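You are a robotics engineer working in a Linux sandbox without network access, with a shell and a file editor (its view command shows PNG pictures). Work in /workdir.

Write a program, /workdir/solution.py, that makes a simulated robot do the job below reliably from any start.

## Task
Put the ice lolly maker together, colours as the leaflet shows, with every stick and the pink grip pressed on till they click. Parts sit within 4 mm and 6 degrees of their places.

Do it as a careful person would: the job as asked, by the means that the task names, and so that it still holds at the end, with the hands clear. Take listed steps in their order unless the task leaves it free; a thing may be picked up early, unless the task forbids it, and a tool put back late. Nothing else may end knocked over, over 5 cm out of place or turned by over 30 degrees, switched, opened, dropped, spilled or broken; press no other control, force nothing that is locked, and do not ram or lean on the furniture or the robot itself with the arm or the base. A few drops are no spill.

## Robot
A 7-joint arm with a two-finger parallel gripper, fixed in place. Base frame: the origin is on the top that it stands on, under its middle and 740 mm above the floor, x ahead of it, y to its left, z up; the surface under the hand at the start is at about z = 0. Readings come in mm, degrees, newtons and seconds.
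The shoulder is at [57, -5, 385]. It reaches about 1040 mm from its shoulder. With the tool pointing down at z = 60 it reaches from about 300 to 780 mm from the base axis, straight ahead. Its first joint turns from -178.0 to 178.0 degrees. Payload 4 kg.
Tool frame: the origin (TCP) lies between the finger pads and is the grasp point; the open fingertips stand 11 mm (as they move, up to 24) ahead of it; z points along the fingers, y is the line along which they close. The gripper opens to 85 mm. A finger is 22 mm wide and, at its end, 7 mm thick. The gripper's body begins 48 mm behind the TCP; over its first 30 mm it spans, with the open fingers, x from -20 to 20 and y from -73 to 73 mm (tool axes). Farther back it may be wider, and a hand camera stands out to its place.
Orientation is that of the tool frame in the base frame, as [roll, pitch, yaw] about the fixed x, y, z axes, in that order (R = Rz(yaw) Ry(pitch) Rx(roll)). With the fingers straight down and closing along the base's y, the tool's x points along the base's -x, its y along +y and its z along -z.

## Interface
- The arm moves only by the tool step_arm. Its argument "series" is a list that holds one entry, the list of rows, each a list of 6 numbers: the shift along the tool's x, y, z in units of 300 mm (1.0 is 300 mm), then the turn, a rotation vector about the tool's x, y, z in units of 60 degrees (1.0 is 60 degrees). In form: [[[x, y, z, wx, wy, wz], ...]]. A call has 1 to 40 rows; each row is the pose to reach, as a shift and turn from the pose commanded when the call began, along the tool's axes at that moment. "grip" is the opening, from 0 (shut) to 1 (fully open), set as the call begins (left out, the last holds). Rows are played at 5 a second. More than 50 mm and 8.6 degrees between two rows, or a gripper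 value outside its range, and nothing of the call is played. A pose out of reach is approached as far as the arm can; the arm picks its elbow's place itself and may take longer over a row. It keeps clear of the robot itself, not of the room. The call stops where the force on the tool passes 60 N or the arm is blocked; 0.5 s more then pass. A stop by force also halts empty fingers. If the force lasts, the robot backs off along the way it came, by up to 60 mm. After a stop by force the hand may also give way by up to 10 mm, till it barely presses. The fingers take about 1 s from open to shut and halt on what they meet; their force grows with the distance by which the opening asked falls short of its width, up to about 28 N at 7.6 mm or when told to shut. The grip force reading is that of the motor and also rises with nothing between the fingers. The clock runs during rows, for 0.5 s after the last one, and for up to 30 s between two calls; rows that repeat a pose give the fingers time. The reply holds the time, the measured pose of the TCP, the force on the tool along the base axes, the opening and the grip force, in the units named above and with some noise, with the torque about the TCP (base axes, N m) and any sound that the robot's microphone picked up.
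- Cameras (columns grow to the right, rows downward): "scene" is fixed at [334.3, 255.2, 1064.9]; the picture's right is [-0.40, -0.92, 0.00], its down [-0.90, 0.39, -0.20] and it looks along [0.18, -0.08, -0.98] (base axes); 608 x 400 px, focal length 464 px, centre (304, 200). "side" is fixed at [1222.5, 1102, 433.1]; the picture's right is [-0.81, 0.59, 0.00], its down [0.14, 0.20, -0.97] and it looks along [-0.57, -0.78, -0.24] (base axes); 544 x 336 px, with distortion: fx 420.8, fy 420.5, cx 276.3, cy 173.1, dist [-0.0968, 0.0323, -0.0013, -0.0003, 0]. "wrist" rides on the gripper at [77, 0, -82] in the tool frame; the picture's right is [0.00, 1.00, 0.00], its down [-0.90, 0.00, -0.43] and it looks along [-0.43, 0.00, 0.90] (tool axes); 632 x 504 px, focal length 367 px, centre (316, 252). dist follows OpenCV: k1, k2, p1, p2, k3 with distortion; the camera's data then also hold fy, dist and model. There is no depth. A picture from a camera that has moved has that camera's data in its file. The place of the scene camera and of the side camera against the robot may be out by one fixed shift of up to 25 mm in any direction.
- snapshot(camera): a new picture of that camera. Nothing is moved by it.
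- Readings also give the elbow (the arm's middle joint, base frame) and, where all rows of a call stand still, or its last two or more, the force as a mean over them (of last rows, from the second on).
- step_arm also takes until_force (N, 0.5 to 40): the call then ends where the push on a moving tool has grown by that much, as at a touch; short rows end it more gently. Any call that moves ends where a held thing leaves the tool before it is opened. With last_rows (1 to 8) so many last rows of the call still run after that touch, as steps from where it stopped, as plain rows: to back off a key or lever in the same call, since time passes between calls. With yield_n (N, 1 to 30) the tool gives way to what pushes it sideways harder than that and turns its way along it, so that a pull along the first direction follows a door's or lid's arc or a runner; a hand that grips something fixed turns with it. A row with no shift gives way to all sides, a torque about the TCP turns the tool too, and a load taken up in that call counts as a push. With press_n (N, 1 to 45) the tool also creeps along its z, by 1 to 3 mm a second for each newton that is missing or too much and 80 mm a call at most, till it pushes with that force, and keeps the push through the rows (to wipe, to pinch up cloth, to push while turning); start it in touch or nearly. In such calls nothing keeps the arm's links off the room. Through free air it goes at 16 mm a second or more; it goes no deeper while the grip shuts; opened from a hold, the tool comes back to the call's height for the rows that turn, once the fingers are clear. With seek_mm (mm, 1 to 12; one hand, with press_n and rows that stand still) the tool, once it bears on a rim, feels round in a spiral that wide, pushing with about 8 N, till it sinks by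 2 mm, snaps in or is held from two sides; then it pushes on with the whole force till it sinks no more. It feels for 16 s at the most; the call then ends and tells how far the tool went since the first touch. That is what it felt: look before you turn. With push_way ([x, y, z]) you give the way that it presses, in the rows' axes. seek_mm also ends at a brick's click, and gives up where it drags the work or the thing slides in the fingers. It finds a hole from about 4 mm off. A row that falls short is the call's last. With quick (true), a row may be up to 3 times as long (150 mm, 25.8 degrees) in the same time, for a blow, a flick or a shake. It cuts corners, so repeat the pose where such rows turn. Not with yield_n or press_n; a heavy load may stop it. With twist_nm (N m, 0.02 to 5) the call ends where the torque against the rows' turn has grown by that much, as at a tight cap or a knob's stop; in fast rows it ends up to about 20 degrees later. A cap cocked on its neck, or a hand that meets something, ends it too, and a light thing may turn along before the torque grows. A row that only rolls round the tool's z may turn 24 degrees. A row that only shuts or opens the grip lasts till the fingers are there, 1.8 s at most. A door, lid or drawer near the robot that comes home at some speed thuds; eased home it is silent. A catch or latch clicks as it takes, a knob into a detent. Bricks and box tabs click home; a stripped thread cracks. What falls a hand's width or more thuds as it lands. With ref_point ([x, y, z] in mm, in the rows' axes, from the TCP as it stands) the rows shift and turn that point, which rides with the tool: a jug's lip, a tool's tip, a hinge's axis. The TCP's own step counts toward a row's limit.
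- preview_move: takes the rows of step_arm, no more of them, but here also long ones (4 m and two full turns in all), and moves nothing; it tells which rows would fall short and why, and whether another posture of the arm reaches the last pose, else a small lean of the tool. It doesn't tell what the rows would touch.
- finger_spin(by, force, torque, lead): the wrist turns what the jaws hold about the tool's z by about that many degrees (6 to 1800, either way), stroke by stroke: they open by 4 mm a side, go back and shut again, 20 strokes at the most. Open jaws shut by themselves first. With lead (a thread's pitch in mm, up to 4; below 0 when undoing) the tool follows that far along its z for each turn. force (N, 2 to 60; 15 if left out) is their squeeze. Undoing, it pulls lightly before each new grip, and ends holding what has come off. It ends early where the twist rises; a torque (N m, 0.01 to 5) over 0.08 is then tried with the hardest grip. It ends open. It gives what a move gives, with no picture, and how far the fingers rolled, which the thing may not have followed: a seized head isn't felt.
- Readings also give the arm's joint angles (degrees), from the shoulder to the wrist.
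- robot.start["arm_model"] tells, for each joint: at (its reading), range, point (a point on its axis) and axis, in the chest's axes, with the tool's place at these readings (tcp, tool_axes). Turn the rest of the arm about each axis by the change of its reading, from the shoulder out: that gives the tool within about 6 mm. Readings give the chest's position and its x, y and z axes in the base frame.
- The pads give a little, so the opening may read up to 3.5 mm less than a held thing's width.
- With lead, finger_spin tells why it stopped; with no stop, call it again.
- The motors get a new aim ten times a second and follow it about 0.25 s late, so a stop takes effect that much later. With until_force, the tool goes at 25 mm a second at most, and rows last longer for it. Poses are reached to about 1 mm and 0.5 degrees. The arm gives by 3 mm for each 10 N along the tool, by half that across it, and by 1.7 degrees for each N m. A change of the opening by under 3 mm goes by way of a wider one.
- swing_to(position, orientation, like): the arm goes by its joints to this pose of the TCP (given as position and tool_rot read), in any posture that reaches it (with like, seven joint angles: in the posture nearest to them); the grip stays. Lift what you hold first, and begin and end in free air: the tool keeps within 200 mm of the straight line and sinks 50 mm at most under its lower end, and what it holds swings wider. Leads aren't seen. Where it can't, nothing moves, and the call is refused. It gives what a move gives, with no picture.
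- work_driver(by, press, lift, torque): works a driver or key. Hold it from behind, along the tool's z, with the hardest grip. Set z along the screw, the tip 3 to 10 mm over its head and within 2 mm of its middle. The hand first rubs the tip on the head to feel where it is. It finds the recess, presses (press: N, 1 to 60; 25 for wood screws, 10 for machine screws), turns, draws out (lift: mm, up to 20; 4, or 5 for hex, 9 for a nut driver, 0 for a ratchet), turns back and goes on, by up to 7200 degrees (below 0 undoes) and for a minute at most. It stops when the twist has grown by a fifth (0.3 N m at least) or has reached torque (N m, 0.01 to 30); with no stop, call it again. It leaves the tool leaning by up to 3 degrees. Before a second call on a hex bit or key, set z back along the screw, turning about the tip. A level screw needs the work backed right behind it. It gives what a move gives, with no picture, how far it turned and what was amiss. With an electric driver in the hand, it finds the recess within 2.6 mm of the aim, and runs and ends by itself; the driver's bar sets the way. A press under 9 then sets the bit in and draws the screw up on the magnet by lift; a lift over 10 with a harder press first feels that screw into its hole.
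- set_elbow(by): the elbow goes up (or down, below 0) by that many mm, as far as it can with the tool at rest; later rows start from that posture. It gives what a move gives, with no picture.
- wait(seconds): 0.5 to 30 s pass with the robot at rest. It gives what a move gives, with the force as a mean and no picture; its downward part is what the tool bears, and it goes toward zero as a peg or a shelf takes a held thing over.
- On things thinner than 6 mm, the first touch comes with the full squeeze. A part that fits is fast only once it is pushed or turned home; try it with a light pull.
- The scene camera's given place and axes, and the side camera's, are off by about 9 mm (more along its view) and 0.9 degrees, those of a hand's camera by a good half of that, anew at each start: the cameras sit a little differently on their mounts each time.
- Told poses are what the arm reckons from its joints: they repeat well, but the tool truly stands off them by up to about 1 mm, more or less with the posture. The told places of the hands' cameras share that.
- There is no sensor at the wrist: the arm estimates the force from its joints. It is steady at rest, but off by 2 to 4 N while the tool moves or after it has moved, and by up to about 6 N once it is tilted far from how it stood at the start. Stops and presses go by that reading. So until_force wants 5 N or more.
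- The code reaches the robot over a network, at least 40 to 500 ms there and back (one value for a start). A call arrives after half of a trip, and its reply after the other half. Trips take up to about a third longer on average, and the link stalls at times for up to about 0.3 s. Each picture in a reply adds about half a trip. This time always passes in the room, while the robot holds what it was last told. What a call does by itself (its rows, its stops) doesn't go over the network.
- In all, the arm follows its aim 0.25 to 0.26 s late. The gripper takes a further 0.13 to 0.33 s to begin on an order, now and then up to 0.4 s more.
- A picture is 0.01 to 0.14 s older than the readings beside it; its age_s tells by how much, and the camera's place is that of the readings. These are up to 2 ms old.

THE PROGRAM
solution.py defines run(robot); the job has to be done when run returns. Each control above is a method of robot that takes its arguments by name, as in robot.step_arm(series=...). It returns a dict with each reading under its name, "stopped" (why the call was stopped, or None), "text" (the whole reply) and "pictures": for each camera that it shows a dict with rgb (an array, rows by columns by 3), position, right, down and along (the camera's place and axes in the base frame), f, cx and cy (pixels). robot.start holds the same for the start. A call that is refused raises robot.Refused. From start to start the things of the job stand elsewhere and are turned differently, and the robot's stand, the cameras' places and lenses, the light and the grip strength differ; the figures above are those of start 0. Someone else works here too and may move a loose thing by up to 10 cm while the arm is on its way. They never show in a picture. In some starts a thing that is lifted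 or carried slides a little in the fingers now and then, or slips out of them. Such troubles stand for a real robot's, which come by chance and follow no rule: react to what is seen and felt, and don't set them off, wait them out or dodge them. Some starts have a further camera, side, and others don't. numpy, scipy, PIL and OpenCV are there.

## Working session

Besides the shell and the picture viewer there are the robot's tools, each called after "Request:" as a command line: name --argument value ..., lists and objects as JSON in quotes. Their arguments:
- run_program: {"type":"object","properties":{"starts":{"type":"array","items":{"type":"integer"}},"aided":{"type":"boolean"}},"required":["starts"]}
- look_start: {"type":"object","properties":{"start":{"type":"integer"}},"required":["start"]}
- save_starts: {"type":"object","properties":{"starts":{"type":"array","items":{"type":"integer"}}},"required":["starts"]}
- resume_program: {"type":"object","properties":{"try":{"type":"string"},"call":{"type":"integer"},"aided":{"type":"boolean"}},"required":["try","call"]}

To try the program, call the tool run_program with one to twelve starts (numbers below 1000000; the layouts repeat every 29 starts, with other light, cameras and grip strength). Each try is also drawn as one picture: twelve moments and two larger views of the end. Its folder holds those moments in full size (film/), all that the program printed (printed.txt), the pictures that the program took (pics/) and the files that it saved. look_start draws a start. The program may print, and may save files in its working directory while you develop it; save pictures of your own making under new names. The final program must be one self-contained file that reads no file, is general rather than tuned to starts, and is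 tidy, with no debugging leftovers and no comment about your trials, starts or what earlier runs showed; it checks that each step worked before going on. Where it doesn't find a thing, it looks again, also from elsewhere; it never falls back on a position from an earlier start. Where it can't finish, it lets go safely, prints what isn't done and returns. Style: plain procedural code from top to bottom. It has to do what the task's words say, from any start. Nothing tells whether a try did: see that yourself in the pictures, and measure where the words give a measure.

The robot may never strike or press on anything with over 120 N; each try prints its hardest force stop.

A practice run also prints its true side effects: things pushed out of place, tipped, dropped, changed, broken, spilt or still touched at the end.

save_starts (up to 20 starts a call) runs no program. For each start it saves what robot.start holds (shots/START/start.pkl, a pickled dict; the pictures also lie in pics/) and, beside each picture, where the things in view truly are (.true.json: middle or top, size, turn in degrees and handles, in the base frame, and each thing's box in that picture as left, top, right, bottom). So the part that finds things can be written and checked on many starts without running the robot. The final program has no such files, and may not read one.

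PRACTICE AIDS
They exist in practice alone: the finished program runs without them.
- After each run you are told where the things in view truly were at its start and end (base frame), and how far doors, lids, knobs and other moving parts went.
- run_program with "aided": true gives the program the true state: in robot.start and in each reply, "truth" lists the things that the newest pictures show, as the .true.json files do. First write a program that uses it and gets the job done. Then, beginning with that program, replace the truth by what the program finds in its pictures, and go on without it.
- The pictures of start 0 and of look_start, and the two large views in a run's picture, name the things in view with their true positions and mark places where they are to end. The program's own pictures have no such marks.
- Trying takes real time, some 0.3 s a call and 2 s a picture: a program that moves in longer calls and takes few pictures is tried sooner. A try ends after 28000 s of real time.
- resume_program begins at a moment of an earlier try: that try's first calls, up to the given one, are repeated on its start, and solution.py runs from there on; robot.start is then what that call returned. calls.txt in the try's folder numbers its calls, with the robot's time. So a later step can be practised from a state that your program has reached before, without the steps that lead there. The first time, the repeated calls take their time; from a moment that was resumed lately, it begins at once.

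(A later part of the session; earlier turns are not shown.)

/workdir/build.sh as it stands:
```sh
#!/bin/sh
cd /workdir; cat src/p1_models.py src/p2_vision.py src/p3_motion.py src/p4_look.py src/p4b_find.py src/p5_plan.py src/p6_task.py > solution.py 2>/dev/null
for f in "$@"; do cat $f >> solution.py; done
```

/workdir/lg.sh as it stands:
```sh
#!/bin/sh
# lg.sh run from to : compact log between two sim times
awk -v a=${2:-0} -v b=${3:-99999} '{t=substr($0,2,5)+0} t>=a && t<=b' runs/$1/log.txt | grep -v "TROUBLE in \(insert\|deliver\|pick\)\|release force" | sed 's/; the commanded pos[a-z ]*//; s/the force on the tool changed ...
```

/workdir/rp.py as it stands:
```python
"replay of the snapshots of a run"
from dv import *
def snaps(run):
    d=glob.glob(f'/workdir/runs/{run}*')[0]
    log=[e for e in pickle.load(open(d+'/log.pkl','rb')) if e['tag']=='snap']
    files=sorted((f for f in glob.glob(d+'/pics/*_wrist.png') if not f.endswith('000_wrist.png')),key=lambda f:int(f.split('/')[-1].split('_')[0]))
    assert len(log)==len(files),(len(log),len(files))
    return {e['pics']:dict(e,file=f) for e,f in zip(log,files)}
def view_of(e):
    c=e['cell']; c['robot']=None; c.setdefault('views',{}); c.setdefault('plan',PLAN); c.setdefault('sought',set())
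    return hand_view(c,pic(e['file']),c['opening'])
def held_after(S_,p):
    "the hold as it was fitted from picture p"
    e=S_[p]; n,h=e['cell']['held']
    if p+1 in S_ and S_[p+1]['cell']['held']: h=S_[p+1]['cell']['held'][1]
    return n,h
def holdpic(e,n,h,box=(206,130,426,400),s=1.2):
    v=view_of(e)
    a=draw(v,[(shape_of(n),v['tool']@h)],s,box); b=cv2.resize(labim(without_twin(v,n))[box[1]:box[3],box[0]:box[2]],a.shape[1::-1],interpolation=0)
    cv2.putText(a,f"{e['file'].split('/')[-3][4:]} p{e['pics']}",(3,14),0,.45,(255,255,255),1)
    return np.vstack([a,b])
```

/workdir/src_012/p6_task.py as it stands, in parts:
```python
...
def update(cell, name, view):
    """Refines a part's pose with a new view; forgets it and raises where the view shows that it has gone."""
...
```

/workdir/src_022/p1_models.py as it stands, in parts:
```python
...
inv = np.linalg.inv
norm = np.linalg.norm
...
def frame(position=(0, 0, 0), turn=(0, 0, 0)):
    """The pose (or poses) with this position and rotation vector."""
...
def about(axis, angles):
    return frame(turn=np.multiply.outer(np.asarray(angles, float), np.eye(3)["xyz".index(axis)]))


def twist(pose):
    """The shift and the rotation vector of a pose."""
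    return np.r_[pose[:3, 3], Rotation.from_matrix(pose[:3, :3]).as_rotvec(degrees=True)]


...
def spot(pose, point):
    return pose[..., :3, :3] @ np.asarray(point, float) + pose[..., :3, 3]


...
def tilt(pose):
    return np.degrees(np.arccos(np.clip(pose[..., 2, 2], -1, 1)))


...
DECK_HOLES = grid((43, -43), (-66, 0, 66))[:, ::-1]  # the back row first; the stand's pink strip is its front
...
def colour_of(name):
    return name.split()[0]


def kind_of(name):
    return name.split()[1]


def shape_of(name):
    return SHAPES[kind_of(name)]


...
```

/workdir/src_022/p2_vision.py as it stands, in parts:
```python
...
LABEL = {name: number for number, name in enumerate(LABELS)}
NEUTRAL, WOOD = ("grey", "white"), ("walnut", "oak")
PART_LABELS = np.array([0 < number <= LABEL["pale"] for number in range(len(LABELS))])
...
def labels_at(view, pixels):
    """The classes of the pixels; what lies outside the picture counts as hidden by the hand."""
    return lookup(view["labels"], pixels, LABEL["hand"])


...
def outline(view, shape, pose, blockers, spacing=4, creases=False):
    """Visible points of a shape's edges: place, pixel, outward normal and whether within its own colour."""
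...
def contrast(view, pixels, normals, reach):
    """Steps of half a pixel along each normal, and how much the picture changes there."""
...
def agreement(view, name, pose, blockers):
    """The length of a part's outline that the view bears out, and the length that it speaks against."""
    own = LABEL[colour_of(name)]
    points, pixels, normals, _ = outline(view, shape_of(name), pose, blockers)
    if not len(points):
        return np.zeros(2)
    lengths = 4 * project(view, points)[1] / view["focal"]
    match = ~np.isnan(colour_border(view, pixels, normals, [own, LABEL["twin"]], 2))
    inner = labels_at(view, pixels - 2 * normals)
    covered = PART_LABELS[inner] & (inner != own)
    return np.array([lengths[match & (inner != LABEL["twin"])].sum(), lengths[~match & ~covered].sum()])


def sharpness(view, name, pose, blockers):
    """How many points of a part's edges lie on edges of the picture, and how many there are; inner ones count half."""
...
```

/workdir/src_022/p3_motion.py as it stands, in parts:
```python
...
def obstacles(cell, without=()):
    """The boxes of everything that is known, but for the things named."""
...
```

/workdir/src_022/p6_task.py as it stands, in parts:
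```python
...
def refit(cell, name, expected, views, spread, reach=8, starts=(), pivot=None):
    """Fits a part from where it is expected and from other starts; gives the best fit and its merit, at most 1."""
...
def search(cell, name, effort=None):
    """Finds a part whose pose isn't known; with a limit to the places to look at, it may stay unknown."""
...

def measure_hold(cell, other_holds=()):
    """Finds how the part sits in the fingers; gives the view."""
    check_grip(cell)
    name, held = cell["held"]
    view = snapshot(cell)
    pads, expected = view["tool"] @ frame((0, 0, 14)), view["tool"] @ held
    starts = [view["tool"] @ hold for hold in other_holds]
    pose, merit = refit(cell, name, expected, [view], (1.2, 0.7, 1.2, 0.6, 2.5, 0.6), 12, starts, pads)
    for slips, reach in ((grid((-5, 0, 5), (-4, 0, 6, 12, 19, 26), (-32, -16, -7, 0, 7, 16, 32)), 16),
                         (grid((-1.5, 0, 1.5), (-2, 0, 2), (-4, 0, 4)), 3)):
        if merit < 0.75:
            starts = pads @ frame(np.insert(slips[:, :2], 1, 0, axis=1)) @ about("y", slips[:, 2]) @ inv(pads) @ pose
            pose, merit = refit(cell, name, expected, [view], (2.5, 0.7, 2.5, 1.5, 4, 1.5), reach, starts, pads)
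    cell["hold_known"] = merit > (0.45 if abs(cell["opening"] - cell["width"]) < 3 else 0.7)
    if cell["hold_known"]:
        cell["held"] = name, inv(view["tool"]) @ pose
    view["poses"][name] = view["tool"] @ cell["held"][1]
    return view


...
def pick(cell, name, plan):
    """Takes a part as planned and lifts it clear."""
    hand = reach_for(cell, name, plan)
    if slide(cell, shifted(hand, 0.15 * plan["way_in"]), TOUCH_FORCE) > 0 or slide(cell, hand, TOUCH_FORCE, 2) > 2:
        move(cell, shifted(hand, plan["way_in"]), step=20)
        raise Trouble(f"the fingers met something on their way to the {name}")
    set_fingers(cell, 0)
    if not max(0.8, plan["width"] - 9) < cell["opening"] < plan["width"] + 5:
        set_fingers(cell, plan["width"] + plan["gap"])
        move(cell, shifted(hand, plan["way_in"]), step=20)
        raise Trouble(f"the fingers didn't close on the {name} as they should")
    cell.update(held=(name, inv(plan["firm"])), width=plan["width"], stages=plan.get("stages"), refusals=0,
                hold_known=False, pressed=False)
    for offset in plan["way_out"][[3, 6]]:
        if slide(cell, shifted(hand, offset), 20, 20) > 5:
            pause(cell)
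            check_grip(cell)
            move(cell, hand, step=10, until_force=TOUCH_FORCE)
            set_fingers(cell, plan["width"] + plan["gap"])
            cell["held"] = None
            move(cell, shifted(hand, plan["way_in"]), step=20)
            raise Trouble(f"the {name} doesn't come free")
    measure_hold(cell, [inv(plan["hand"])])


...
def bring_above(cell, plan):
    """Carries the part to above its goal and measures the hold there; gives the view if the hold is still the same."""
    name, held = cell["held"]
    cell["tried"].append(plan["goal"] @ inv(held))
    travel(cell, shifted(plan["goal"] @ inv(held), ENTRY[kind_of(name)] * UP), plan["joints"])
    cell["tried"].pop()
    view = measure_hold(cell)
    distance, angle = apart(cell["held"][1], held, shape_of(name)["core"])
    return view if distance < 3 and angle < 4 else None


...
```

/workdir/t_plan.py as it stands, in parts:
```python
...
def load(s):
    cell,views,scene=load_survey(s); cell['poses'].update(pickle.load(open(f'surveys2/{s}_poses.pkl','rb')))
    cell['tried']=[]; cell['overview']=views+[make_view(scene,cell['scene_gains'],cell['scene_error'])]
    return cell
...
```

View /workdir/v/a.png

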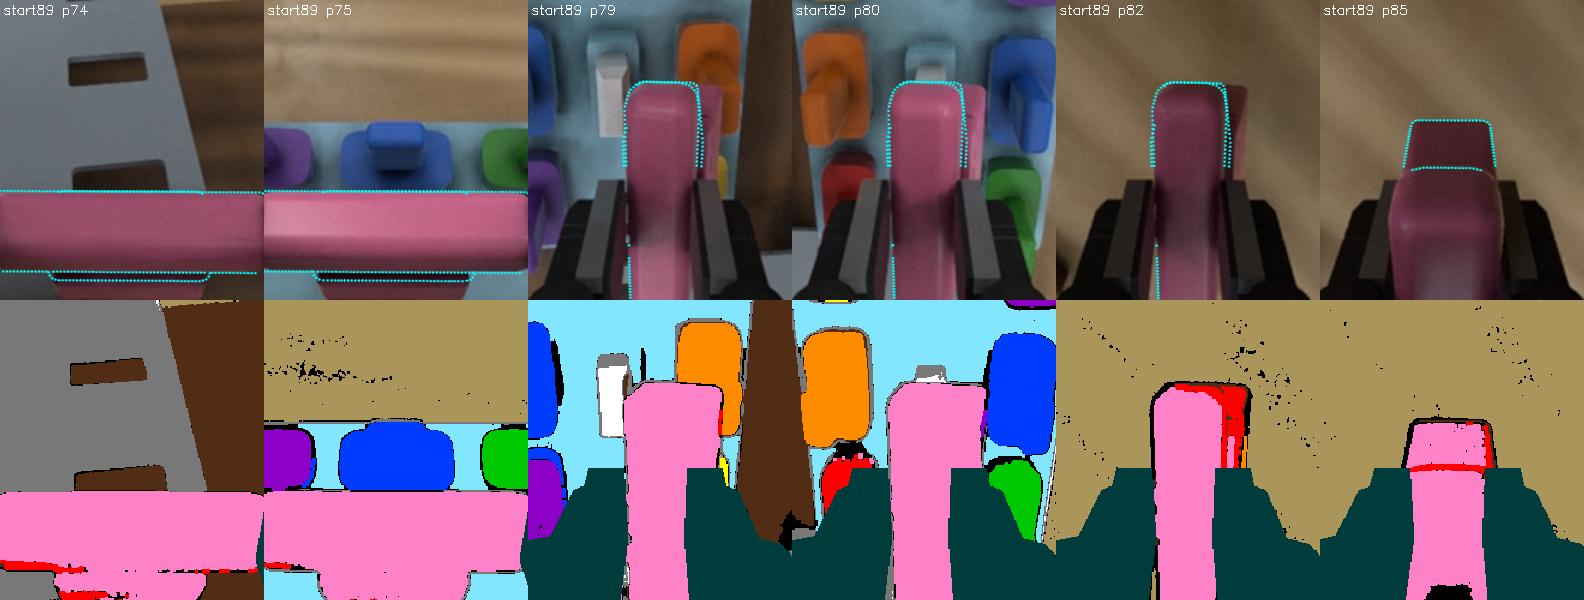

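```bash
cd /workdir && cat t_holds.py
```

```text
"t_holds.py: replay all hold measurements of runs 019..021"
from rp import *
import re
def one(d):
    S_=snaps(d); out=[]
    for l in open(glob.glob(f'runs/{d}*')[0]+'/log.txt'):
        m=re.search(r'p(\d+)\]\s+hold ',l)
        if not m: continue
        e=S_[int(m[1])]; c=e['cell']; v=view_of(e); S.snapshot=lambda c:v; n,h0=c['held']; M={}; f=S.refit
        def g(*a,**k):
            r=f(*a,**k); M['m']=r[1]; return r
        S.refit=g; measure_hold(c); S.refit=f
        tn={'pink grip':'pink carrying grip','pale deck':'pale blue deck plate'}.get(n,n.replace(' ',' lolly ')); cz=dict(stick=-6.5,mould=40,grip=28,deck=13)[kind_of(n)]
        if tn in e['truth']: out.append((round(float(M['m']),2),round(float(norm(spot(v['tool']@c['held'][1],(0,0,cz))-e['truth'][tn]['centre'])),1),d,int(m[1]),n))
    return out
if __name__=='__main__':
    from multiprocessing import Pool
    with Pool(2) as p: R=sum(p.map(one,sorted(d[5:] for a in sys.argv[1:] for d in glob.glob(f'runs/{a}*'))),[])
    print(len(R),np.percentile([r[0] for r in R],[1,5,10,50]),np.percentile([r[1] for r in R],[50,90,99]))
    for r in sorted(R):
        if r[0]<0.62 or r[1]>3: print(*r)
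```

```bash
cd /workdir && export OMP_NUM_THREADS=1 OPENBLAS_NUM_THREADS=1 && cat > t_holds.py <<'E'
"t_holds.py RUNS: replay all hold measurements; MODE env picks a variant of sharpness"
from rp import *
import re,os
MODE=os.environ.get('MODE','')
def sharp2(view, name, pose, blockers):
    points, pixels, normals, inner = outline(view, shape_of(name), pose, blockers, 3, True)
    if not len(points):
        return np.zeros(2)
    steps, change = contrast(view, pixels, normals, 5)
    on, off = change[:, abs(steps) <= 1].max(1), np.percentile(change, 40, axis=1)
    support = np.clip((on - off - 1.5) / (0.4 * change.max(1) + 2), 0, 1)
    within = labels_at(view, pixels - np.where(inner, 0, 4)[:, None] * normals)
    foreign = PART_LABELS[within] | np.isin(within, [LABEL[colour] for colour in WOOD])
    support[foreign & (within != LABEL[colour_of(name)])] *= 0.5
    far,fac=map(float,MODE.split(','))
    support[~inner & (labels_at(view, pixels + far * normals) == LABEL[colour_of(name)])] *= fac
    return np.array([support, np.ones(len(points))]) @ np.where(inner, 0.5, 1)
if MODE: S.sharpness=sharp2
def one(d):
    S_=snaps(d); out=[]
    for l in open(glob.glob(f'runs/{d}*')[0]+'/log.txt'):
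        m=re.search(r'p(\d+)\]\s+hold ',l)
        if not m: continue
        e=S_[int(m[1])]; c=e['cell']; v=view_of(e); S.snapshot=lambda c:v; n,h0=c['held']; M={}; f=S.refit
        def g(*a,**k):
            r=f(*a,**k); M['m']=r[1]; return r
        S.refit=g; measure_hold(c); S.refit=f
        tn={'pink grip':'pink carrying grip','pale deck':'pale blue deck plate'}.get(n,n.replace(' ',' lolly ')); cz=dict(stick=-6.5,mould=40,grip=28,deck=13)[kind_of(n)]
        if tn in e['truth']:
            T=v['tool']@c['held'][1]; t=e['truth'][tn]
            out.append((round(float(M['m']),2),round(float(norm(spot(T,(0,0,cz))-t['centre'])),1),round(float(tilt(T)-t.get('tilt',0)),1),d,int(m[1]),n))
    return out
if __name__=='__main__':
    from multiprocessing import Pool
    with Pool(2) as p: R=sum(p.map(one,sorted(d[5:] for a in sys.argv[1:] for d in glob.glob(f'runs/{a}*')),1),[])
    pickle.dump(R,open(f'v/holds_{MODE}.pkl','wb'))
    print(MODE,len(R),np.percentile([r[0] for r in R],[1,5,10,50]),np.percentile([r[1] for r in R],[50,90,99]))
    for r in sorted(R):
        if r[0]<0.55 or r[1]>3.7: print(*r)
E
time python3 t_holds.py 019 022; MODE=5,0 python3 t_holds.py 019 022
```

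```text
 763 [0.65 0.75 0.77 0.88] [1.1  2.   4.81]
0.21 15.1 -18.5 022_start95 59 green stick
0.22 14.3 -17.6 022_start95 58 green stick
0.46 1.4 -0.2 022_start97 59 green stick
0.52 1.4 -0.1 022_start87 49 green stick
0.54 1.5 -1.6 022_start102 63 blue stick
0.73 5.0 -2.6 022_start89 66 purple stick
0.79 3.9 -2.5 022_start89 65 purple stick
0.81 8.2 -18.8 022_start89 75 pink grip
0.82 8.3 -17.6 022_start89 76 pink grip
0.83 9.1 18.7 022_start89 74 pink grip
0.85 5.1 -3.6 022_start88 59 yellow stick
0.86 4.2 3.9 022_start88 58 yellow stick
0.88 4.7 -5.1 022_start104 68 blue stick
0.89 5.8 -5.6 022_start104 67 blue stick
Still running in the background as job /tmp/bash_jobs.1000/8a2f723a6a5e (pid 9254).
real	4m52.487s
user	8m53.376s
sys	0m1.573s
```

```bash
cd /workdir && tail -n +16 /tmp/bash_jobs.1000/8a2f723a6a5e/stdout; ./lg.sh 022_start95 640 745; ./lg.sh 022_start104 0 2000 | grep -A7 "p6[67]\] \(PICK\|hold\)" | head -30
```

```text
5,0 763 [0.66 0.75 0.76 0.88] [1.1  2.   4.81]
0.13 15.1 -18.5 022_start95 59 green stick
0.16 14.3 -17.6 022_start95 58 green stick
0.43 2.0 0.5 022_start97 59 green stick
0.51 1.4 -0.1 022_start87 49 green stick
0.54 1.5 -1.6 022_start102 63 blue stick
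0.73 5.0 -2.6 022_start89 66 purple stick
0.74 8.4 -17.3 022_start89 76 pink grip
0.75 8.2 -18.4 022_start89 75 pink grip
0.79 3.9 -2.5 022_start89 65 purple stick
0.84 5.0 4.2 022_start88 58 yellow stick
0.85 5.1 -3.6 022_start88 59 yellow stick
0.88 4.7 -5.1 022_start104 68 blue stick
0.89 5.8 -5.6 022_start104 67 blue stick
[ 653 c298 p59] hold green stick op 3.1 merit 0.21 [0,0,0,-0,-0,0] [5,37] err [-2.3,3,14.6] dtilt -18.5
[ 666 c300 p59] ! step_arm stopped in row 6: FORCE[] [-0.8,0.5,0.6]
[ 670 c304 p60] rest green stick tilt 103 [352.5,121] 0 err [2.2,-3.5,6.9] dtilt -7.1
[ 677 c308 p62] examine green stick True err [0.8,0.5,0.9] dtilt 0.3
[ 677 c308 p62] PICK green stick tilt 110 w12.0 lean 48 skew 0 world 62 gap 18 cost 2.7 slide 0 
[ 694 c314 p63] follow green stick True [0.8,0.6] 3 [220,26] err [0.5,0.1,1.4] dtilt 0.1
[ 707 c321 p64] hold green stick op 12.1 merit 0.76 [-0.6,-0.3,-0.3,-0.6,0.6,-0.4] [136,33] err [-0.1,-0.3,2] dtilt 0.4
[ 707 c321 p64] insert 0.3
[ 727 c328 p65] hold green stick op 12.1 merit 0.84 [-0,-0,-0,0,0,-0] [137,16] err [1.5,0.3,0.8] dtilt 0.4
[ 727 c328 p65] follow pale deck True [0,0] 4 [9,2] err [-0.4,0.6,0.5] dtilt 0.3
[ 738 c331 p65] ! step_arm stopped in row 18: FORCE; the commanded po ['heard: snap'] [1.1,-0.1,3]
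[ 742 c335 p66] rest green stick tilt 1 [0.5,0.6] 1 err [0.6,0.8,1.4] dtilt 0.8
[ 742 c335 p66] SEATED green stick
[ 742 c335 p66] PICK blue stick tilt 111 w10.0 lean 90 skew 0 world 22 gap 18 cost 7.6 slide 0 STAGE
[ 731 c337 p67] hold blue stick op 12.2 merit 0.89 [3.4,0.3,-2.4,0,5.4,-0.1] [16,12] err [-4.8,1.4,-2.8] dtilt -5.6
[ 731 c337 p67] insert 2.8
[ 750 c341 p68] hold blue stick op 12.2 merit 0.88 [0.2,0.1,0.1,-0,-0.8,0.1] [17,0] err [-1,0.9,4.5] dtilt -5.1
[ 750 c341 p68] follow pale deck True [0,0] 4 [187,14] err [-1.2,-0.3,0.2] dtilt 0.0
[ 760 c344 p68] ! step_arm stopped in row 11: FORCE; the commanded po ['heard: snap'] [2.5,-1.3,3.1]
[ 765 c348 p69] rest blue stick tilt 2 [3.4,1.9] 1 err [-1.1,-1.4,1.5] dtilt -0.1
[ 765 c348 p69] SEATED blue stick
[ 765 c348 p69] PICK purple stick tilt 102 w12.4 lean 120 skew 0 world 18 gap 18 cost 4.8 slide 28 STAGE
```

```bash
cd /workdir && export OMP_NUM_THREADS=1 OPENBLAS_NUM_THREADS=1 && cat > a_tmp.py <<'E'
from rp import *
rows=[]
for d in sorted(glob.glob('runs/019*')+glob.glob('runs/02[0-9]*')):
    try: L=pickle.load(open(d+'/log.pkl','rb'))
    except Exception: continue
    T={}
    for e in L[-3:]: T.update(e['truth'])
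    if not rows: print(T['red lolly stick'])
    st=T.get('white lolly stand') or T['pale blue deck plate']
    for n,t in T.items():
        if any(k in n for k in('stick','mould','grip','deck')) and t.get('tilt',0)<20:
            k='turn' if 'turn' in t else [k for k in t if 'turn' in k or 'yaw' in k][0]
            a=(t[k]-st[k]+90)%180-90
            kind=[x for x in('stick','mould','grip','deck') if x in n][0]
            B=frame(st['centre'],(0,0,st[k])); loc=spot(inv(B),t['centre'])[:2]
            H=np.vstack([DECK_HOLES,[0,0]]); off=norm(H-loc,axis=1).min()
            if off<20: rows.append((kind,abs(a),t.get('tilt',0),off,d[5:],n))
for kind in('deck','mould','stick','grip'):
    R=[r for r in rows if r[0]==kind]; A=np.array([r[1:4] for r in R])
    print(kind,len(R),np.percentile(A,[50,90,99,100],axis=0).T.round(1).tolist())
print(*[r for r in rows if r[1]>2.2 or r[2]>2.5 or r[3]>2.5],sep='\n')
E
python3 a_tmp.py
```

```text
{'name': 'red lolly stick', 'centre': [566.0, 244.0, 102.0], 'size': [52.0, 29.0, 97.0], 'yaw': 45.0, 'tilt': 0, 'foot_top_z': [53.0, 150.0]}
deck 33 [[0.0, 0.8, 1.0, 1.0], [0.0, 0.0, 0.0, 0.0], [1.0, 1.0, 1.3, 1.4]]
mould 195 [[0.0, 1.0, 1.0, 1.0], [0.0, 0.0, 0.0, 0.0], [1.3, 2.0, 2.5, 2.7]]
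stick 192 [[0.0, 1.0, 2.1, 4.0], [0.0, 0.0, 2.0, 3.0], [1.4, 2.3, 2.9, 2.9]]
grip 32 [[0.0, 0.9, 1.0, 1.0], [0.0, 0.0, 0.0, 0.0], [0.0, 0.0, 0.0, 0.0]]
('mould', 0.0, 0, np.float64(2.7375617336546894), '019_start79', 'purple lolly mould')
('stick', 0.0, 0, np.float64(2.7375617336546894), '019_start79', 'purple lolly stick')
('stick', 1.0, 0, np.float64(2.592797636302802), '020_start62', 'red lolly stick')
('mould', 1.0, 0, np.float64(2.592797636302802), '020_start64', 'red lolly mould')
('stick', 1.0, 0, np.float64(2.592797636302802), '020_start64', 'red lolly stick')
('stick', 1.0, 0, np.float64(2.625920701637008), '020_start64', 'orange lolly stick')
('stick', 3.0, 0, np.float64(0.9621339567060893), '021_start41', 'red lolly stick')
('stick', 0.0, 0, np.float64(2.592797636302802), '021_start61', 'red lolly stick')
('stick', 0.0, 0, np.float64(2.8860022656635027), '021_start61', 'blue lolly stick')
('stick', 0.0, 0, np.float64(2.7375617336548066), '021_start79', 'green lolly stick')
('stick', 0.0, 0, np.float64(2.5927976363027483), '021_start83', 'red lolly stick')
('stick', 1.0, 0, np.float64(2.9399868272218415), '022_start102', 'red lolly stick')
('stick', 1.0, 0, np.float64(2.505610148675163), '022_start102', 'yellow lolly stick')
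('stick', 1.0, 0, np.float64(2.93998682722189), '022_start88', 'red lolly stick')
('stick', 1.0, 3, np.float64(1.5660822728158972), '022_start88', 'yellow lolly stick')
('stick', 4.0, 0, np.float64(1.5261091302442316), '022_start95', 'blue lolly stick')
```

```bash
cd /workdir && export OMP_NUM_THREADS=1 OPENBLAS_NUM_THREADS=1 && python3 - <<'E'
def sub(p,a,b):
    s=open(p).read(); assert s.count(a)==1,(p,a,s.count(a)); open(p,'w').write(s.replace(a,b))
sub('src/p2_vision.py','''    support[foreign & (within != LABEL[colour_of(name)])] *= 0.5
''','''    support[foreign & (within != own)] *= 0.5
    support[~inner & (labels_at(view, pixels + 5 * normals) == own)] = 0
''')
sub('src/p2_vision.py','''    points, pixels, normals, inner = outline(view, shape_of(name), pose, blockers, 3, True)
''','''    own = LABEL[colour_of(name)]
    points, pixels, normals, inner = outline(view, shape_of(name), pose, blockers, 3, True)
''')
E
./build.sh; cat > t_holds.py <<'E'
"t_holds.py RUNS: chained replay of hold measurements of sticks and grips; MODE env = 'first,wide' rotation priors"
from rp import *
import re,os
MODE=os.environ.get('MODE','')
F=S.refit; M={}
def refit2(cell,name,expected,views,spread,*a):
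    spread=list(spread)
    if MODE and abs(cell['opening']-cell['width'])<0.5:
        spread[3]=spread[5]=float(MODE.split(',')[spread[3]>1])
    r=F(cell,name,expected,views,spread,*a); M['m']=r[1]; return r
S.refit=refit2
def one(d):
    S_=snaps(d); out=[]; prev=None
    for l in open(glob.glob(f'runs/{d}*')[0]+'/log.txt'):
        if 'PICK' in l: prev=None
        m=re.search(r'p(\d+)\]\s+hold \w+ (stick|grip)',l)
        if not m: continue
        e=S_[int(m[1])]; c=e['cell']; v=view_of(e); S.snapshot=lambda c:v; n,h0=c['held']
        if prev is not None: c['held']=prev
        measure_hold(c); prev=c['held']
        tn={'pink grip':'pink carrying grip'}.get(n,n.replace(' ',' lolly ')); cz=dict(stick=-6.5,grip=28)[kind_of(n)]
        if tn in e['truth']:
            T=v['tool']@c['held'][1]; t=e['truth'][tn]
            yaw=(np.degrees(np.arctan2(T[1,0],T[0,0]))-t['yaw']+90)%180-90 if tilt(T)<12 else np.nan
            out.append((round(float(M['m']),2),round(float(norm(spot(T,(0,0,cz))-t['centre'])),1),round(float(tilt(T)-t.get('tilt',0)),1),round(float(yaw),1),c['width'],c['opening'],d,int(m[1]),n))
    return out
if __name__=='__main__':
    from multiprocessing import Pool
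    with Pool(2) as p: R=sum(p.map(one,sorted(d[5:] for a in sys.argv[1:] for d in glob.glob(f'runs/{a}*')),1),[])
    pickle.dump(R,open(f'v/holds_{MODE}.pkl','wb')); A=np.array([r[:6] for r in R])
    print(MODE,len(R),'merit',np.percentile(A[:,0],[1,5,10,50]))
    for w in np.unique(A[:,4]):
        B=abs(A[A[:,4]==w])
        if len(B)>20: print('  w',w,len(B),*[f"{k} {np.nanpercentile(B[:,i],[50,90,97]).round(1)}" for i,k in ((1,'pos'),(2,'tilt'),(3,'yaw'))])
    for r in sorted(R):
        if r[0]<0.5 or r[1]>3.7 or abs(r[3])>2.4: print(*r)
E
(python3 t_holds.py 019 021 022;  MODE=0.25,0.35 python3 t_holds.py 019 021 022) 2>&1 | grep -v Warn > v/h.txt; cat v/h.txt
```

```text
Still running in the background as job /tmp/bash_jobs.1000/5305df2c809a (pid 9350).
```

```bash
cd /workdir && cat v/h.txt
```

```text
  return _nanquantile_unchecked(
 583 merit [0.53 0.73 0.76 0.86]
  w 12.0 159 pos [1.1 1.8 2.5] tilt [0.4 1.  3.2] yaw [0.2 0.7 3.9]
  w 12.4 109 pos [1.1 2.3 3.9] tilt [0.4 1.5 2.6] yaw [nan nan nan]
  w 22.0 45 pos [ 0.9  1.7 22.7] tilt [ 0.3  1.1 72.2] yaw [0.2 0.4 1.5]
  w 24.3 212 pos [1.  1.8 2.4] tilt [0.3 0.8 1.1] yaw [0.2 1.  2.7]
0.11 32.6 -105.4 1.9 22.0 22.0 021_start36 102 pink grip
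0.13 15.1 -18.5 nan 12.4 3.1 022_start95 59 green stick
0.16 14.3 -17.6 nan 12.4 3.1 022_start95 58 green stick
0.17 32.2 -104.7 2.2 22.0 22.0 021_start36 101 pink grip
0.43 2.0 0.5 nan 12.4 12.0 022_start97 59 green stick
0.73 5.0 -2.6 nan 12.4 12.0 022_start89 66 purple stick
0.76 0.9 0.3 -3.6 12.0 12.0 022_start106 65 green stick
0.78 2.3 1.1 -6.8 12.0 11.9 021_start41 133 blue stick
0.79 1.4 0.0 5.5 12.0 12.0 022_start97 64 green stick
0.79 2.5 -0.2 -6.5 12.0 11.9 021_start41 134 blue stick
0.79 3.9 -2.5 nan 12.4 12.0 022_start89 65 purple stick
0.8 0.7 0.2 3.0 24.3 24.8 021_start41 108 yellow stick
0.81 0.8 0.7 8.4 24.3 25.2 022_start107 38 red stick
0.81 4.1 5.5 0.3 24.3 24.1 019_start80 66 purple stick
0.84 5.0 4.2 nan 12.0 11.9 022_start88 58 yellow stick
0.84 6.0 -3.6 -6.6 12.0 11.9 022_start88 59 yellow stick
0.86 0.9 -0.9 -2.5 24.3 24.5 021_start79 90 yellow stick
0.86 1.2 0.7 -3.0 12.0 12.0 019_start61 68 green stick
0.87 4.4 -4.2 0.3 24.3 24.1 019_start80 67 purple stick
0.88 0.7 -0.1 -2.8 24.3 24.5 021_start79 93 yellow stick
0.88 4.7 -5.1 -0.0 12.0 12.2 022_start104 68 blue stick
0.89 5.8 -5.6 nan 12.0 12.2 022_start104 67 blue stick
0.91 0.4 -0.4 -5.9 24.3 24.8 021_start41 89 red stick
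0.91 0.9 -0.2 -4.1 12.0 11.9 019_start74 63 blue stick
0.91 1.1 -0.9 -2.5 24.3 24.5 021_start79 96 yellow stick
  return _nanquantile_unchecked(
0.25,0.35 583 merit [0.52 0.7  0.75 0.86]
  w 12.0 159 pos [1.1 1.8 2.1] tilt [0.4 0.9 1.6] yaw [0.2 0.5 1. ]
  w 12.4 109 pos [1.1 2.6 3.9] tilt [0.4 1.7 3.3] yaw [nan nan nan]
  w 22.0 45 pos [ 0.9  2.  23.5] tilt [ 0.3  3.1 69.8] yaw [0.1 0.5 1.4]
  w 24.3 212 pos [1.  1.9 2.3] tilt [0.3 0.8 1.1] yaw [0.2 1.1 2.7]
0.11 33.9 -101.2 1.8 22.0 22.0 021_start36 102 pink grip
0.13 15.1 -18.5 nan 12.4 3.1 022_start95 59 green stick
0.16 14.3 -17.6 nan 12.4 3.1 022_start95 58 green stick
0.17 33.4 -100.5 2.1 22.0 22.0 021_start36 101 pink grip
0.44 2.0 0.5 nan 12.4 12.0 022_start97 59 green stick
0.46 1.8 4.0 nan 12.4 12.2 019_start74 73 purple stick
0.72 1.4 0.0 -2.7 12.0 11.9 022_start88 59 yellow stick
0.72 4.9 -2.6 nan 12.4 12.0 022_start89 66 purple stick
0.8 0.7 0.2 3.0 24.3 24.8 021_start41 108 yellow stick
0.8 3.9 -2.5 nan 12.4 12.0 022_start89 65 purple stick
0.81 0.8 0.7 8.4 24.3 25.2 022_start107 38 red stick
0.88 4.0 -4.4 0.0 12.0 12.2 022_start104 68 blue stick
0.89 0.7 0.1 -2.7 24.3 24.5 021_start79 93 yellow stick
0.89 4.2 -4.2 nan 12.0 12.2 022_start104 67 blue stick
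0.91 0.4 -0.4 -5.9 24.3 24.8 021_start41 89 red stick
0.91 1.1 -0.7 -2.5 24.3 24.5 021_start79 96 yellow stick
```

```bash
cd /workdir && export OMP_NUM_THREADS=1 OPENBLAS_NUM_THREADS=1 && grep -B3 -A7 "p38\]   hold" runs/022_start107/log.txt | cut -c1-170; grep -B3 -A7 "p89\]   hold" runs/021_start41/log.txt | cut -c1-170; python3 - <<'E'
import pickle,numpy as np
R=pickle.load(open('v/holds_0.25,0.35.pkl','rb'))
for w in (12,12.4,24.3,22,10,52,18.2,72):
    o=np.array([r[5] for r in R if r[4]==w]); print(w,len(o),np.percentile(o,[0,5,25,50,75,95,100]) if len(o) else '')
print(*[r for r in R if r[4]==24.3 and r[5]>24.35],sep='\n')
E
```

```text
[  390 c172 p36]   follow red stick True [0.8, 0.5] 3 [283.0, 4.0] err [-1.2, 0.2, 0.1] dtilt 0.5
[  403 c179 p37]   hold red stick op 25.2 merit 0.92 [0.3, 1.6, 0.7, 11.4, -0.1, 0.6] [218.0, 5.0] err [-0.8, 0.3, 0.2] dtilt 0.4
[  403 c179 p37]  set_down 4.4 tilt 0 [175.0, -60.0, 86.0]
[  424 c188 p38]   hold red stick op 25.2 merit 0.91 [0.0, 0.1, -0.0, -0.4, -0.2, 0.1] [176.0, 48.0] err [-0.4, 0.2, 0.4] dtilt 0.3
[  431 c191 p38]   release force [2.3, -1.5, 0.8]
[  435 c195 p39]   rest red stick tilt 0 [246.4, 0.5] 1 err [0.5, -0.4, -0.5] dtilt 0.4
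[  435 c195 p39] PICK red stick tilt 0 w12.0 lean 8 skew 0 world 8 gap 18 cost 0.0 slide 0 
[  446 c200 p40]   follow red stick True [0.9, 1.4] 2 [149.0, 0.0] err [-0.4, -0.0, -0.3] dtilt 0.4
[  459 c207 p41]   hold red stick op 12.0 merit 0.82 [0.1, 0.6, -0.2, 0.3, 0.7, 0.3] [86.0, 3.0] err [-0.6, 0.7, -0.1] dtilt 0.4
[  459 c207 p41]  insert 0.0
[  466 c212 p42]   hold red stick op 12.0 merit 0.80 [0.0, 0.0, -0.0, -0.0, -0.0, -0.0] [50.0, 0.0] err [-0.8, 0.8, -0.4] dtilt 0.2
[  823 c373 p87]   follow red stick True [0.0, 0.0] 3 [246.0, 17.0] err [0.6, 0.2, -0.4] dtilt -0.6
[  835 c380 p88]   hold red stick op 25.1 merit 0.90 [0.1, 0.1, 1.0, -1.0, 1.1, -0.7] [167.0, 4.0] err [-0.7, -0.3, -0.7] dtilt 0.3
[  835 c380 p88]  insert 0.4
[  845 c385 p89]   hold red stick op 24.8 merit 0.94 [-0.0, -0.0, 0.0, -0.0, 0.0, -0.0] [173.0, 5.0] err [-0.3, -0.2, 0.2] dtilt -0.4
[  845 c385 p89]   follow pale deck True [0.2, 0.3] 4 [224.0, 10.0] err [-0.0, -0.7, -0.1] dtilt 0.1
[  856 c388 p89]    ! step_arm None ['heard: snap']  [-1.8, -2.3, 19.9]
[  856 c388 p89]   release force [-1.8, -2.3, 19.9]
[  860 c392 p90]   rest red stick tilt 0 [1.7, 2.7] 1 err [0.6, -0.8, 1.0] dtilt 0.1
[  860 c392 p90]  SEATED red stick
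[  860 c392 p90] PICK orange stick tilt 103 w12.4 lean 120 skew 0 world 17 gap 18 cost 2.4 slide 0 STAGE
[  877 c396 p91]   follow orange stick True [0.2, 1.0] 4 [194.0, 20.0] err [-0.2, -0.4, 0.1] dtilt 0.1
12 159 [11.8 11.9 12.  12.  12.  12.1 12.2]
12.4 109 [ 3.1  11.84 12.   12.   12.1  12.5  12.6 ]
24.3 212 [23.9   23.9   23.975 24.    24.1   24.4   25.2  ]
22 45 [21.8 21.8 22.  22.  22.1 22.1 22.1]
10 15 [ 4.1   4.1   9.9  10.   10.05 10.1  10.1 ]
52 15 [51.9  51.9  51.9  52.   52.1  52.79 54.4 ]
18.2 6 [18.2  18.2  18.35 18.8  18.8  18.8  18.8 ]
72 20 [71.9 71.9 72.  72.  72.  72.  72. ]
(0.94, 1.2, 1.0, nan, np.float64(24.3), 24.4, '019_start76', 59, 'orange stick')
(0.87, 1.0, 0.3, nan, np.float64(24.3), 25.1, '021_start41', 88, 'red stick')
(0.91, 0.4, -0.4, -5.9, np.float64(24.3), 24.8, '021_start41', 89, 'red stick')
(0.78, 1.0, -0.2, nan, np.float64(24.3), 25.1, '021_start41', 107, 'yellow stick')
(0.8, 0.7, 0.2, 3.0, np.float64(24.3), 24.8, '021_start41', 108, 'yellow stick')
(0.93, 0.4, 0.3, nan, np.float64(24.3), 24.4, '021_start76', 51, 'red stick')
(0.91, 0.8, 0.4, nan, np.float64(24.3), 24.5, '021_start79', 89, 'yellow stick')
(0.86, 0.9, -0.8, -2.4, np.float64(24.3), 24.5, '021_start79', 90, 'yellow stick')
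(0.89, 0.7, 0.1, -2.7, np.float64(24.3), 24.5, '021_start79', 93, 'yellow stick')
(0.91, 1.1, -0.7, -2.5, np.float64(24.3), 24.5, '021_start79', 96, 'yellow stick')
(0.8, 1.2, 1.1, nan, np.float64(24.3), 25.2, '022_start107', 37, 'red stick')
(0.81, 0.8, 0.7, 8.4, np.float64(24.3), 25.2, '022_start107', 38, 'red stick')
```

```bash
cd /workdir && export OMP_NUM_THREADS=1 OPENBLAS_NUM_THREADS=1 && grep -h " hold \w* \(mould\|deck\)" runs/019*/log.txt runs/022*/log.txt | awk '{for(i=1;i<=NF;i++) if($i=="op") print $(i-1),$(i+1)}' | sort | uniq -c | tr '\n' ';'; python3 - <<'E'
def sub(p,a,b):
    s=open(p).read(); assert s.count(a)==1,(p,a,s.count(a)); open(p,'w').write(s.replace(a,b))
p='src/p6_task.py'
sub(p,'''def measure_hold(cell, other_holds=()):
    """Finds how the part sits in the fingers; gives the view."""''','''def measure_hold(cell):
    """Finds how the part sits in the fingers; it can only be cocked where the opening isn't its width. Gives the view."""''')
sub(p,'''    starts = [view["tool"] @ hold for hold in other_holds]
    pose, merit = refit(cell, name, expected, [view], (1.2, 0.7, 1.2, 0.6, 2.5, 0.6), 12, starts, pads)
''','''    misfit, starts = abs(cell["opening"] - cell["width"]), list(view["tool"] @ cell["planned"])
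    cocking = 0.3 if misfit < 0.35 else 3
    if misfit >= 0.35:
        starts += list(expected @ about("z", (-12, -6, 6, 12)))
    pose, merit = refit(cell, name, expected, [view], (1.2, 0.7, 1.2, cocking, 2.5, cocking), 12, starts, pads)
''')
sub(p,'''(2.5, 0.7, 2.5, 1.5, 4, 1.5), reach, starts, pads)''','''(2.5, 0.7, 2.5, cocking, 4, cocking), reach, starts, pads)''')
sub(p,'''(0.45 if abs(cell["opening"] - cell["width"]) < 3 else 0.7)''','''(0.45 if misfit < 3 else 0.7)''')
sub(p,'''    cell.update(held=(name, inv(plan["firm"])), width=plan["width"], stages=plan.get("stages"), refusals=0,
                hold_known=False, pressed=False)''','''    cell.update(held=(name, inv(plan["firm"])), planned=inv([plan["firm"], plan["hand"]]), width=plan["width"],
                stages=plan.get("stages"), refusals=0, hold_known=False, pressed=False)''')
sub(p,'''    measure_hold(cell, [inv(plan["hand"])])''','''    measure_hold(cell)''')
s=open('t_holds.py').read()
a=s.index("def refit2"); b=s.index("def one")
s=s[:a]+'''def refit2(*a):
    r=F(*a); M['m']=r[1]; return r
S.refit=refit2
KINDS=os.environ.get('KINDS','stick|grip'); WID={24.3:24,12.4:float(os.environ.get('BLADE',12)),27.7:27.5,18.2:18,50.1:50,22.2:22}
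'''+s[b:]
s=s.replace("r'p(\\d+)\\]\\s+hold \\w+ (stick|grip)'","r'p(\\d+)\\]\\s+hold \\w+ ('+KINDS+')'")
s=s.replace("        if prev is not None: c['held']=prev\n","        if prev is not None: c['held']=prev\n        else: first=h0\n        c.setdefault('planned',first[None]); w0=c['width']; c['width']=WID.get(w0,w0)\n")
s=s.replace("c['width'],c['opening'],d","float(w0),c['opening'],d").replace("dict(stick=-6.5,grip=28)","dict(stick=-6.5,grip=28,mould=40,deck=13)").replace("{'pink grip':'pink carrying grip'}","{'pink grip':'pink carrying grip','pale deck':'pale blue deck plate'}")
open('t_holds.py','w').write(s)
E
./build.sh;  python3 t_holds.py 019 021 022 2>&1 | grep -v "Warn\|nanq"
```

```text
      2 deck 21.8;      3 deck 22.0;      8 deck 39.9;     27 deck 40.0;      4 deck 40.1;      2 deck 40.2;     94 mould 27.5;     56 mould 27.6;     28 mould 27.7;      6 mould 27.8;     19 mould 49.9;     66 mould 50.0;      6 mould 50.2; 583 merit [0.53 0.72 0.76 0.87]
  w 12.0 159 pos [1.1 1.8 2.2] tilt [0.4 0.9 1.8] yaw [0.2 0.5 0.9]
  w 12.4 109 pos [1.1 2.1 3.9] tilt [0.4 2.1 3.9] yaw [nan nan nan]
  w 22.0 45 pos [ 0.9  1.7 22.7] tilt [ 0.3  0.9 72.2] yaw [0.2 0.5 1.5]
  w 24.3 212 pos [1.  1.9 2.4] tilt [0.3 0.8 1.1] yaw [0.2 1.  2.7]
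0.11 32.6 -105.3 1.9 22.0 22.0 021_start36 102 pink grip
0.13 15.1 -18.5 nan 12.4 3.1 022_start95 59 green stick
0.14 32.2 -104.7 2.2 22.0 22.0 021_start36 101 pink grip
0.22 14.3 -17.6 nan 12.4 3.1 022_start95 58 green stick
0.42 2.0 0.5 nan 12.4 12.0 022_start97 59 green stick
0.47 2.6 3.2 nan 12.4 12.2 019_start74 73 purple stick
0.72 1.5 0.2 -2.5 12.0 11.9 022_start88 59 yellow stick
0.73 4.9 -2.6 nan 12.4 12.0 022_start89 66 purple stick
0.77 0.7 -0.5 -2.5 12.0 11.9 021_start41 134 blue stick
0.78 4.7 9.5 -0.1 72.0 72.0 022_start89 74 pink grip
0.79 3.9 -2.5 nan 12.4 12.0 022_start89 65 purple stick
0.81 3.9 -1.4 nan 12.4 11.8 022_start102 50 yellow stick
0.86 0.9 -0.9 -3.1 24.3 24.5 021_start79 90 yellow stick
0.88 0.7 -0.0 -3.4 24.3 24.5 021_start79 93 yellow stick
0.89 4.5 -4.9 -0.0 12.0 12.2 022_start104 68 blue stick
0.9 4.8 -4.7 nan 12.0 12.2 022_start104 67 blue stick
0.91 1.1 -0.8 -2.9 24.3 24.5 021_start79 96 yellow stick
0.94 0.4 0.3 3.3 24.3 23.9 021_start76 52 red stick
```

```bash
cd /workdir && export OMP_NUM_THREADS=1 OPENBLAS_NUM_THREADS=1 && python3 - <<'E'
import pickle,numpy as np
R=pickle.load(open('v/holds_.pkl','rb'))
print(*[r for r in R if r[4] in(72,18.2)],sep='\n')
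E
grep -h "PICK pink" runs/019*/log.txt runs/02[12]*/log.txt | cut -d']' -f2 | cut -c16-; cat > a_tmp.py <<'E'
from rp import *
S_=snaps('022_start89'); e=S_[74]; c=e['cell']; v=view_of(e); n,h0=c['held']; c['planned']=h0[None]
B=obstacles(c,[n]); print('expected',sharpness(v,n,v['tool']@h0,B))
F=S.refit
def g(*a):
    r=F(*a); print(twist(inv(v['tool'])@r[0]@inv(h0)).round(1),r[1],sharpness(v,n,r[0],B)); return r
S.refit=g; S.snapshot=lambda c:v; measure_hold(c)
ims=[holdpic(e,n,h,box=(156,230,476,504),s=1.6) for h in (h0,c['held'][1])]
S_=snaps('022_start104'); e=S_[67]; c=e['cell']; v=view_of(e); n,h0=c['held']; c['planned']=h0[None]
B=obstacles(c,[n]); print('expected',sharpness(v,n,v['tool']@h0,B)); measure_hold(c)
ims+=[holdpic(e,n,h,box=(236,130,396,404),s=1.6) for h in (h0,c['held'][1])]
cv2.imwrite('v/a.png',np.hstack(ims))
E
python3 a_tmp.py
```

```text
(0.89, 0.6, 0.3, -0.0, 72.0, 72.0, '019_start64', 94, 'pink grip')
(0.85, 1.8, 0.1, -0.4, 72.0, 72.0, '019_start64', 95, 'pink grip')
(0.94, 1.9, 1.6, -0.3, 72.0, 71.9, '019_start80', 70, 'pink grip')
(0.93, 1.3, 1.5, -0.6, 72.0, 71.9, '019_start80', 71, 'pink grip')
(0.85, 0.7, 0.8, -0.2, 72.0, 72.0, '019_start83', 75, 'pink grip')
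(0.83, 1.1, -0.5, 0.3, 72.0, 72.0, '019_start83', 76, 'pink grip')
(0.95, 0.8, -1.4, nan, 72.0, 72.0, '021_start36', 120, 'pink grip')
(0.95, 1.0, -1.3, -1.2, 72.0, 72.0, '021_start36', 121, 'pink grip')
(0.76, 0.6, -1.6, -0.1, 72.0, 72.0, '021_start36', 159, 'pink grip')
(0.81, 0.5, -2.8, 0.1, 72.0, 72.0, '021_start36', 160, 'pink grip')
(0.94, 0.4, 0.3, -0.2, 18.2, 18.2, '021_start41', 148, 'pink grip')
(0.94, 0.9, 0.1, 0.1, 18.2, 18.2, '021_start41', 149, 'pink grip')
(0.8, 1.5, 0.2, -0.5, 72.0, 72.0, '021_start83', 115, 'pink grip')
(0.93, 1.2, 0.8, -0.1, 72.0, 72.0, '021_start83', 116, 'pink grip')
(0.89, 2.1, -0.8, -0.5, 72.0, 72.0, '021_start83', 117, 'pink grip')
(0.78, 4.7, 9.5, -0.1, 72.0, 72.0, '022_start89', 74, 'pink grip')
(0.75, 3.4, -9.9, -0.2, 72.0, 72.0, '022_start89', 75, 'pink grip')
(0.76, 3.7, -9.2, -0.4, 72.0, 72.0, '022_start89', 76, 'pink grip')
(0.9, 1.1, 0.1, nan, 18.2, 18.8, '022_start89', 79, 'pink grip')
(0.95, 0.9, -0.1, 0.1, 18.2, 18.8, '022_start89', 80, 'pink grip')
(0.94, 0.4, 0.4, 0.2, 18.2, 18.8, '022_start89', 81, 'pink grip')
(0.72, 2.1, -4.5, -0.1, 18.2, 18.8, '022_start89', 82, 'pink grip')
(0.89, 0.5, 0.8, -0.3, 72.0, 72.0, '022_start92', 71, 'pink grip')
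(0.9, 0.7, -0.4, -0.1, 72.0, 72.0, '022_start92', 72, 'pink grip')
(0.89, 1.6, 0.0, -0.3, 72.0, 72.0, '022_start97', 84, 'pink grip')
(0.87, 1.8, 0.4, -0.0, 72.0, 72.0, '022_start97', 85, 'pink grip')
 tilt 0 w22.0 lean 32 skew 0 world 32 gap 18 cost 2.0 slide 0 
 tilt 0 w72.0 lean 24 skew 0 world 24 gap 18 cost 2.6 slide 0 
 tilt 0 w22.0 lean 16 skew 0 world 16 gap 18 cost 1.0 slide 0 
 tilt 0 w22.0 lean 24 skew 0 world 24 gap 18 cost 1.5 slide 0 
 tilt 0 w22.0 lean 24 skew 0 world 24 gap 18 cost 1.1 slide 0 
 tilt 0 w22.0 lean 32 skew 0 world 32 gap 18 cost 2.5 slide 0 
 tilt 0 w22.0 lean 16 skew 0 world 16 gap 18 cost 1.2 slide 0 
 tilt 0 w72.0 lean 24 skew 0 world 24 gap 18 cost 2.6 slide 0 
 tilt 0 w72.0 lean 24 skew 0 world 24 gap 18 cost 4.9 slide 0 
 tilt 0 w22.0 lean 32 skew 0 world 32 gap 18 cost 1.5 slide 0 
 tilt 3 w22.0 lean 8 skew 0 world 7 gap 18 cost 0.7 slide 0 
 tilt 180 w40.0 lean 128 skew 0 world 52 gap 18 cost 9.7 slide 0 STAGE
 tilt 88 w72.0 lean 48 skew 0 world 40 gap 18 cost 3.7 slide 0 
 tilt 0 w72.0 lean 32 skew 0 world 32 gap 18 cost 3.8 slide 0 
 tilt 0 w18.2 lean 8 skew 0 world 8 gap 9 cost 5.3 slide 0 
 tilt 0 w22.0 lean 8 skew 0 world 8 gap 18 cost 2.2 slide 0 
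 tilt 0 w22.0 lean 32 skew 0 world 32 gap 18 cost 2.5 slide 0 
 tilt 0 w22.0 lean 16 skew 0 world 16 gap 18 cost 1.2 slide 0 
 tilt 0 w72.0 lean 24 skew 0 world 24 gap 18 cost 4.9 slide 0 
 tilt 0 w22.0 lean 24 skew 0 world 24 gap 18 cost 1.2 slide 0 
 tilt 0 w22.0 lean 24 skew 0 world 24 gap 18 cost 1.1 slide 0 
 tilt 0 w22.0 lean 16 skew 0 world 16 gap 18 cost 1.1 slide 0 
 tilt 0 w22.0 lean 24 skew 0 world 24 gap 18 cost 1.4 slide 0 
 tilt 0 w22.0 lean 32 skew 0 world 32 gap 9 cost 5.8 slide 0 
 tilt 0 w22.0 lean 16 skew 0 world 16 gap 18 cost 1.0 slide 0 
 tilt 0 w22.0 lean 8 skew 0 world 8 gap 18 cost 0.8 slide 0 
 tilt 0 w72.0 lean 64 skew 0 world 64 gap 18 cost 7.8 slide 0 
 tilt 4 w18.2 lean 0 skew 0 world 4 gap 18 cost 1.9 slide 0 
 tilt 5 w22.0 lean 8 skew 0 world 3 gap 18 cost 0.8 slide 0 
 tilt 0 w72.0 lean 24 skew 0 world 24 gap 18 cost 2.6 slide 0 
 tilt 0 w22.0 lean 8 skew 0 world 8 gap 18 cost 0.8 slide 0 
 tilt 0 w22.0 lean 8 skew 0 world 8 gap 18 cost 0.8 slide 0 
 tilt 0 w72.0 lean 24 skew 0 world 24 gap 18 cost 2.6 slide 0 
expected [140.42 213.5 ]
[ 0.4  0.8  0.1 -0.2  0.3  0.1] 0.7051054055761657 [152.66 211.5 ]
[-0.1  1.2 -1.2 -0.1  9.5  0. ] 0.7783435773457924 [159.95 200.5 ]
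expected [ 7.08 41.5 ]
[ 0.5  0.2  1.  -0.  -0.4 -0. ] 0.6206920480840288 [30.41 44.  ]
[ 1.6  0.2 -1.5 -0.   4.5 -0. ] 0.8954841858148574 [44.77 45.  ]
```

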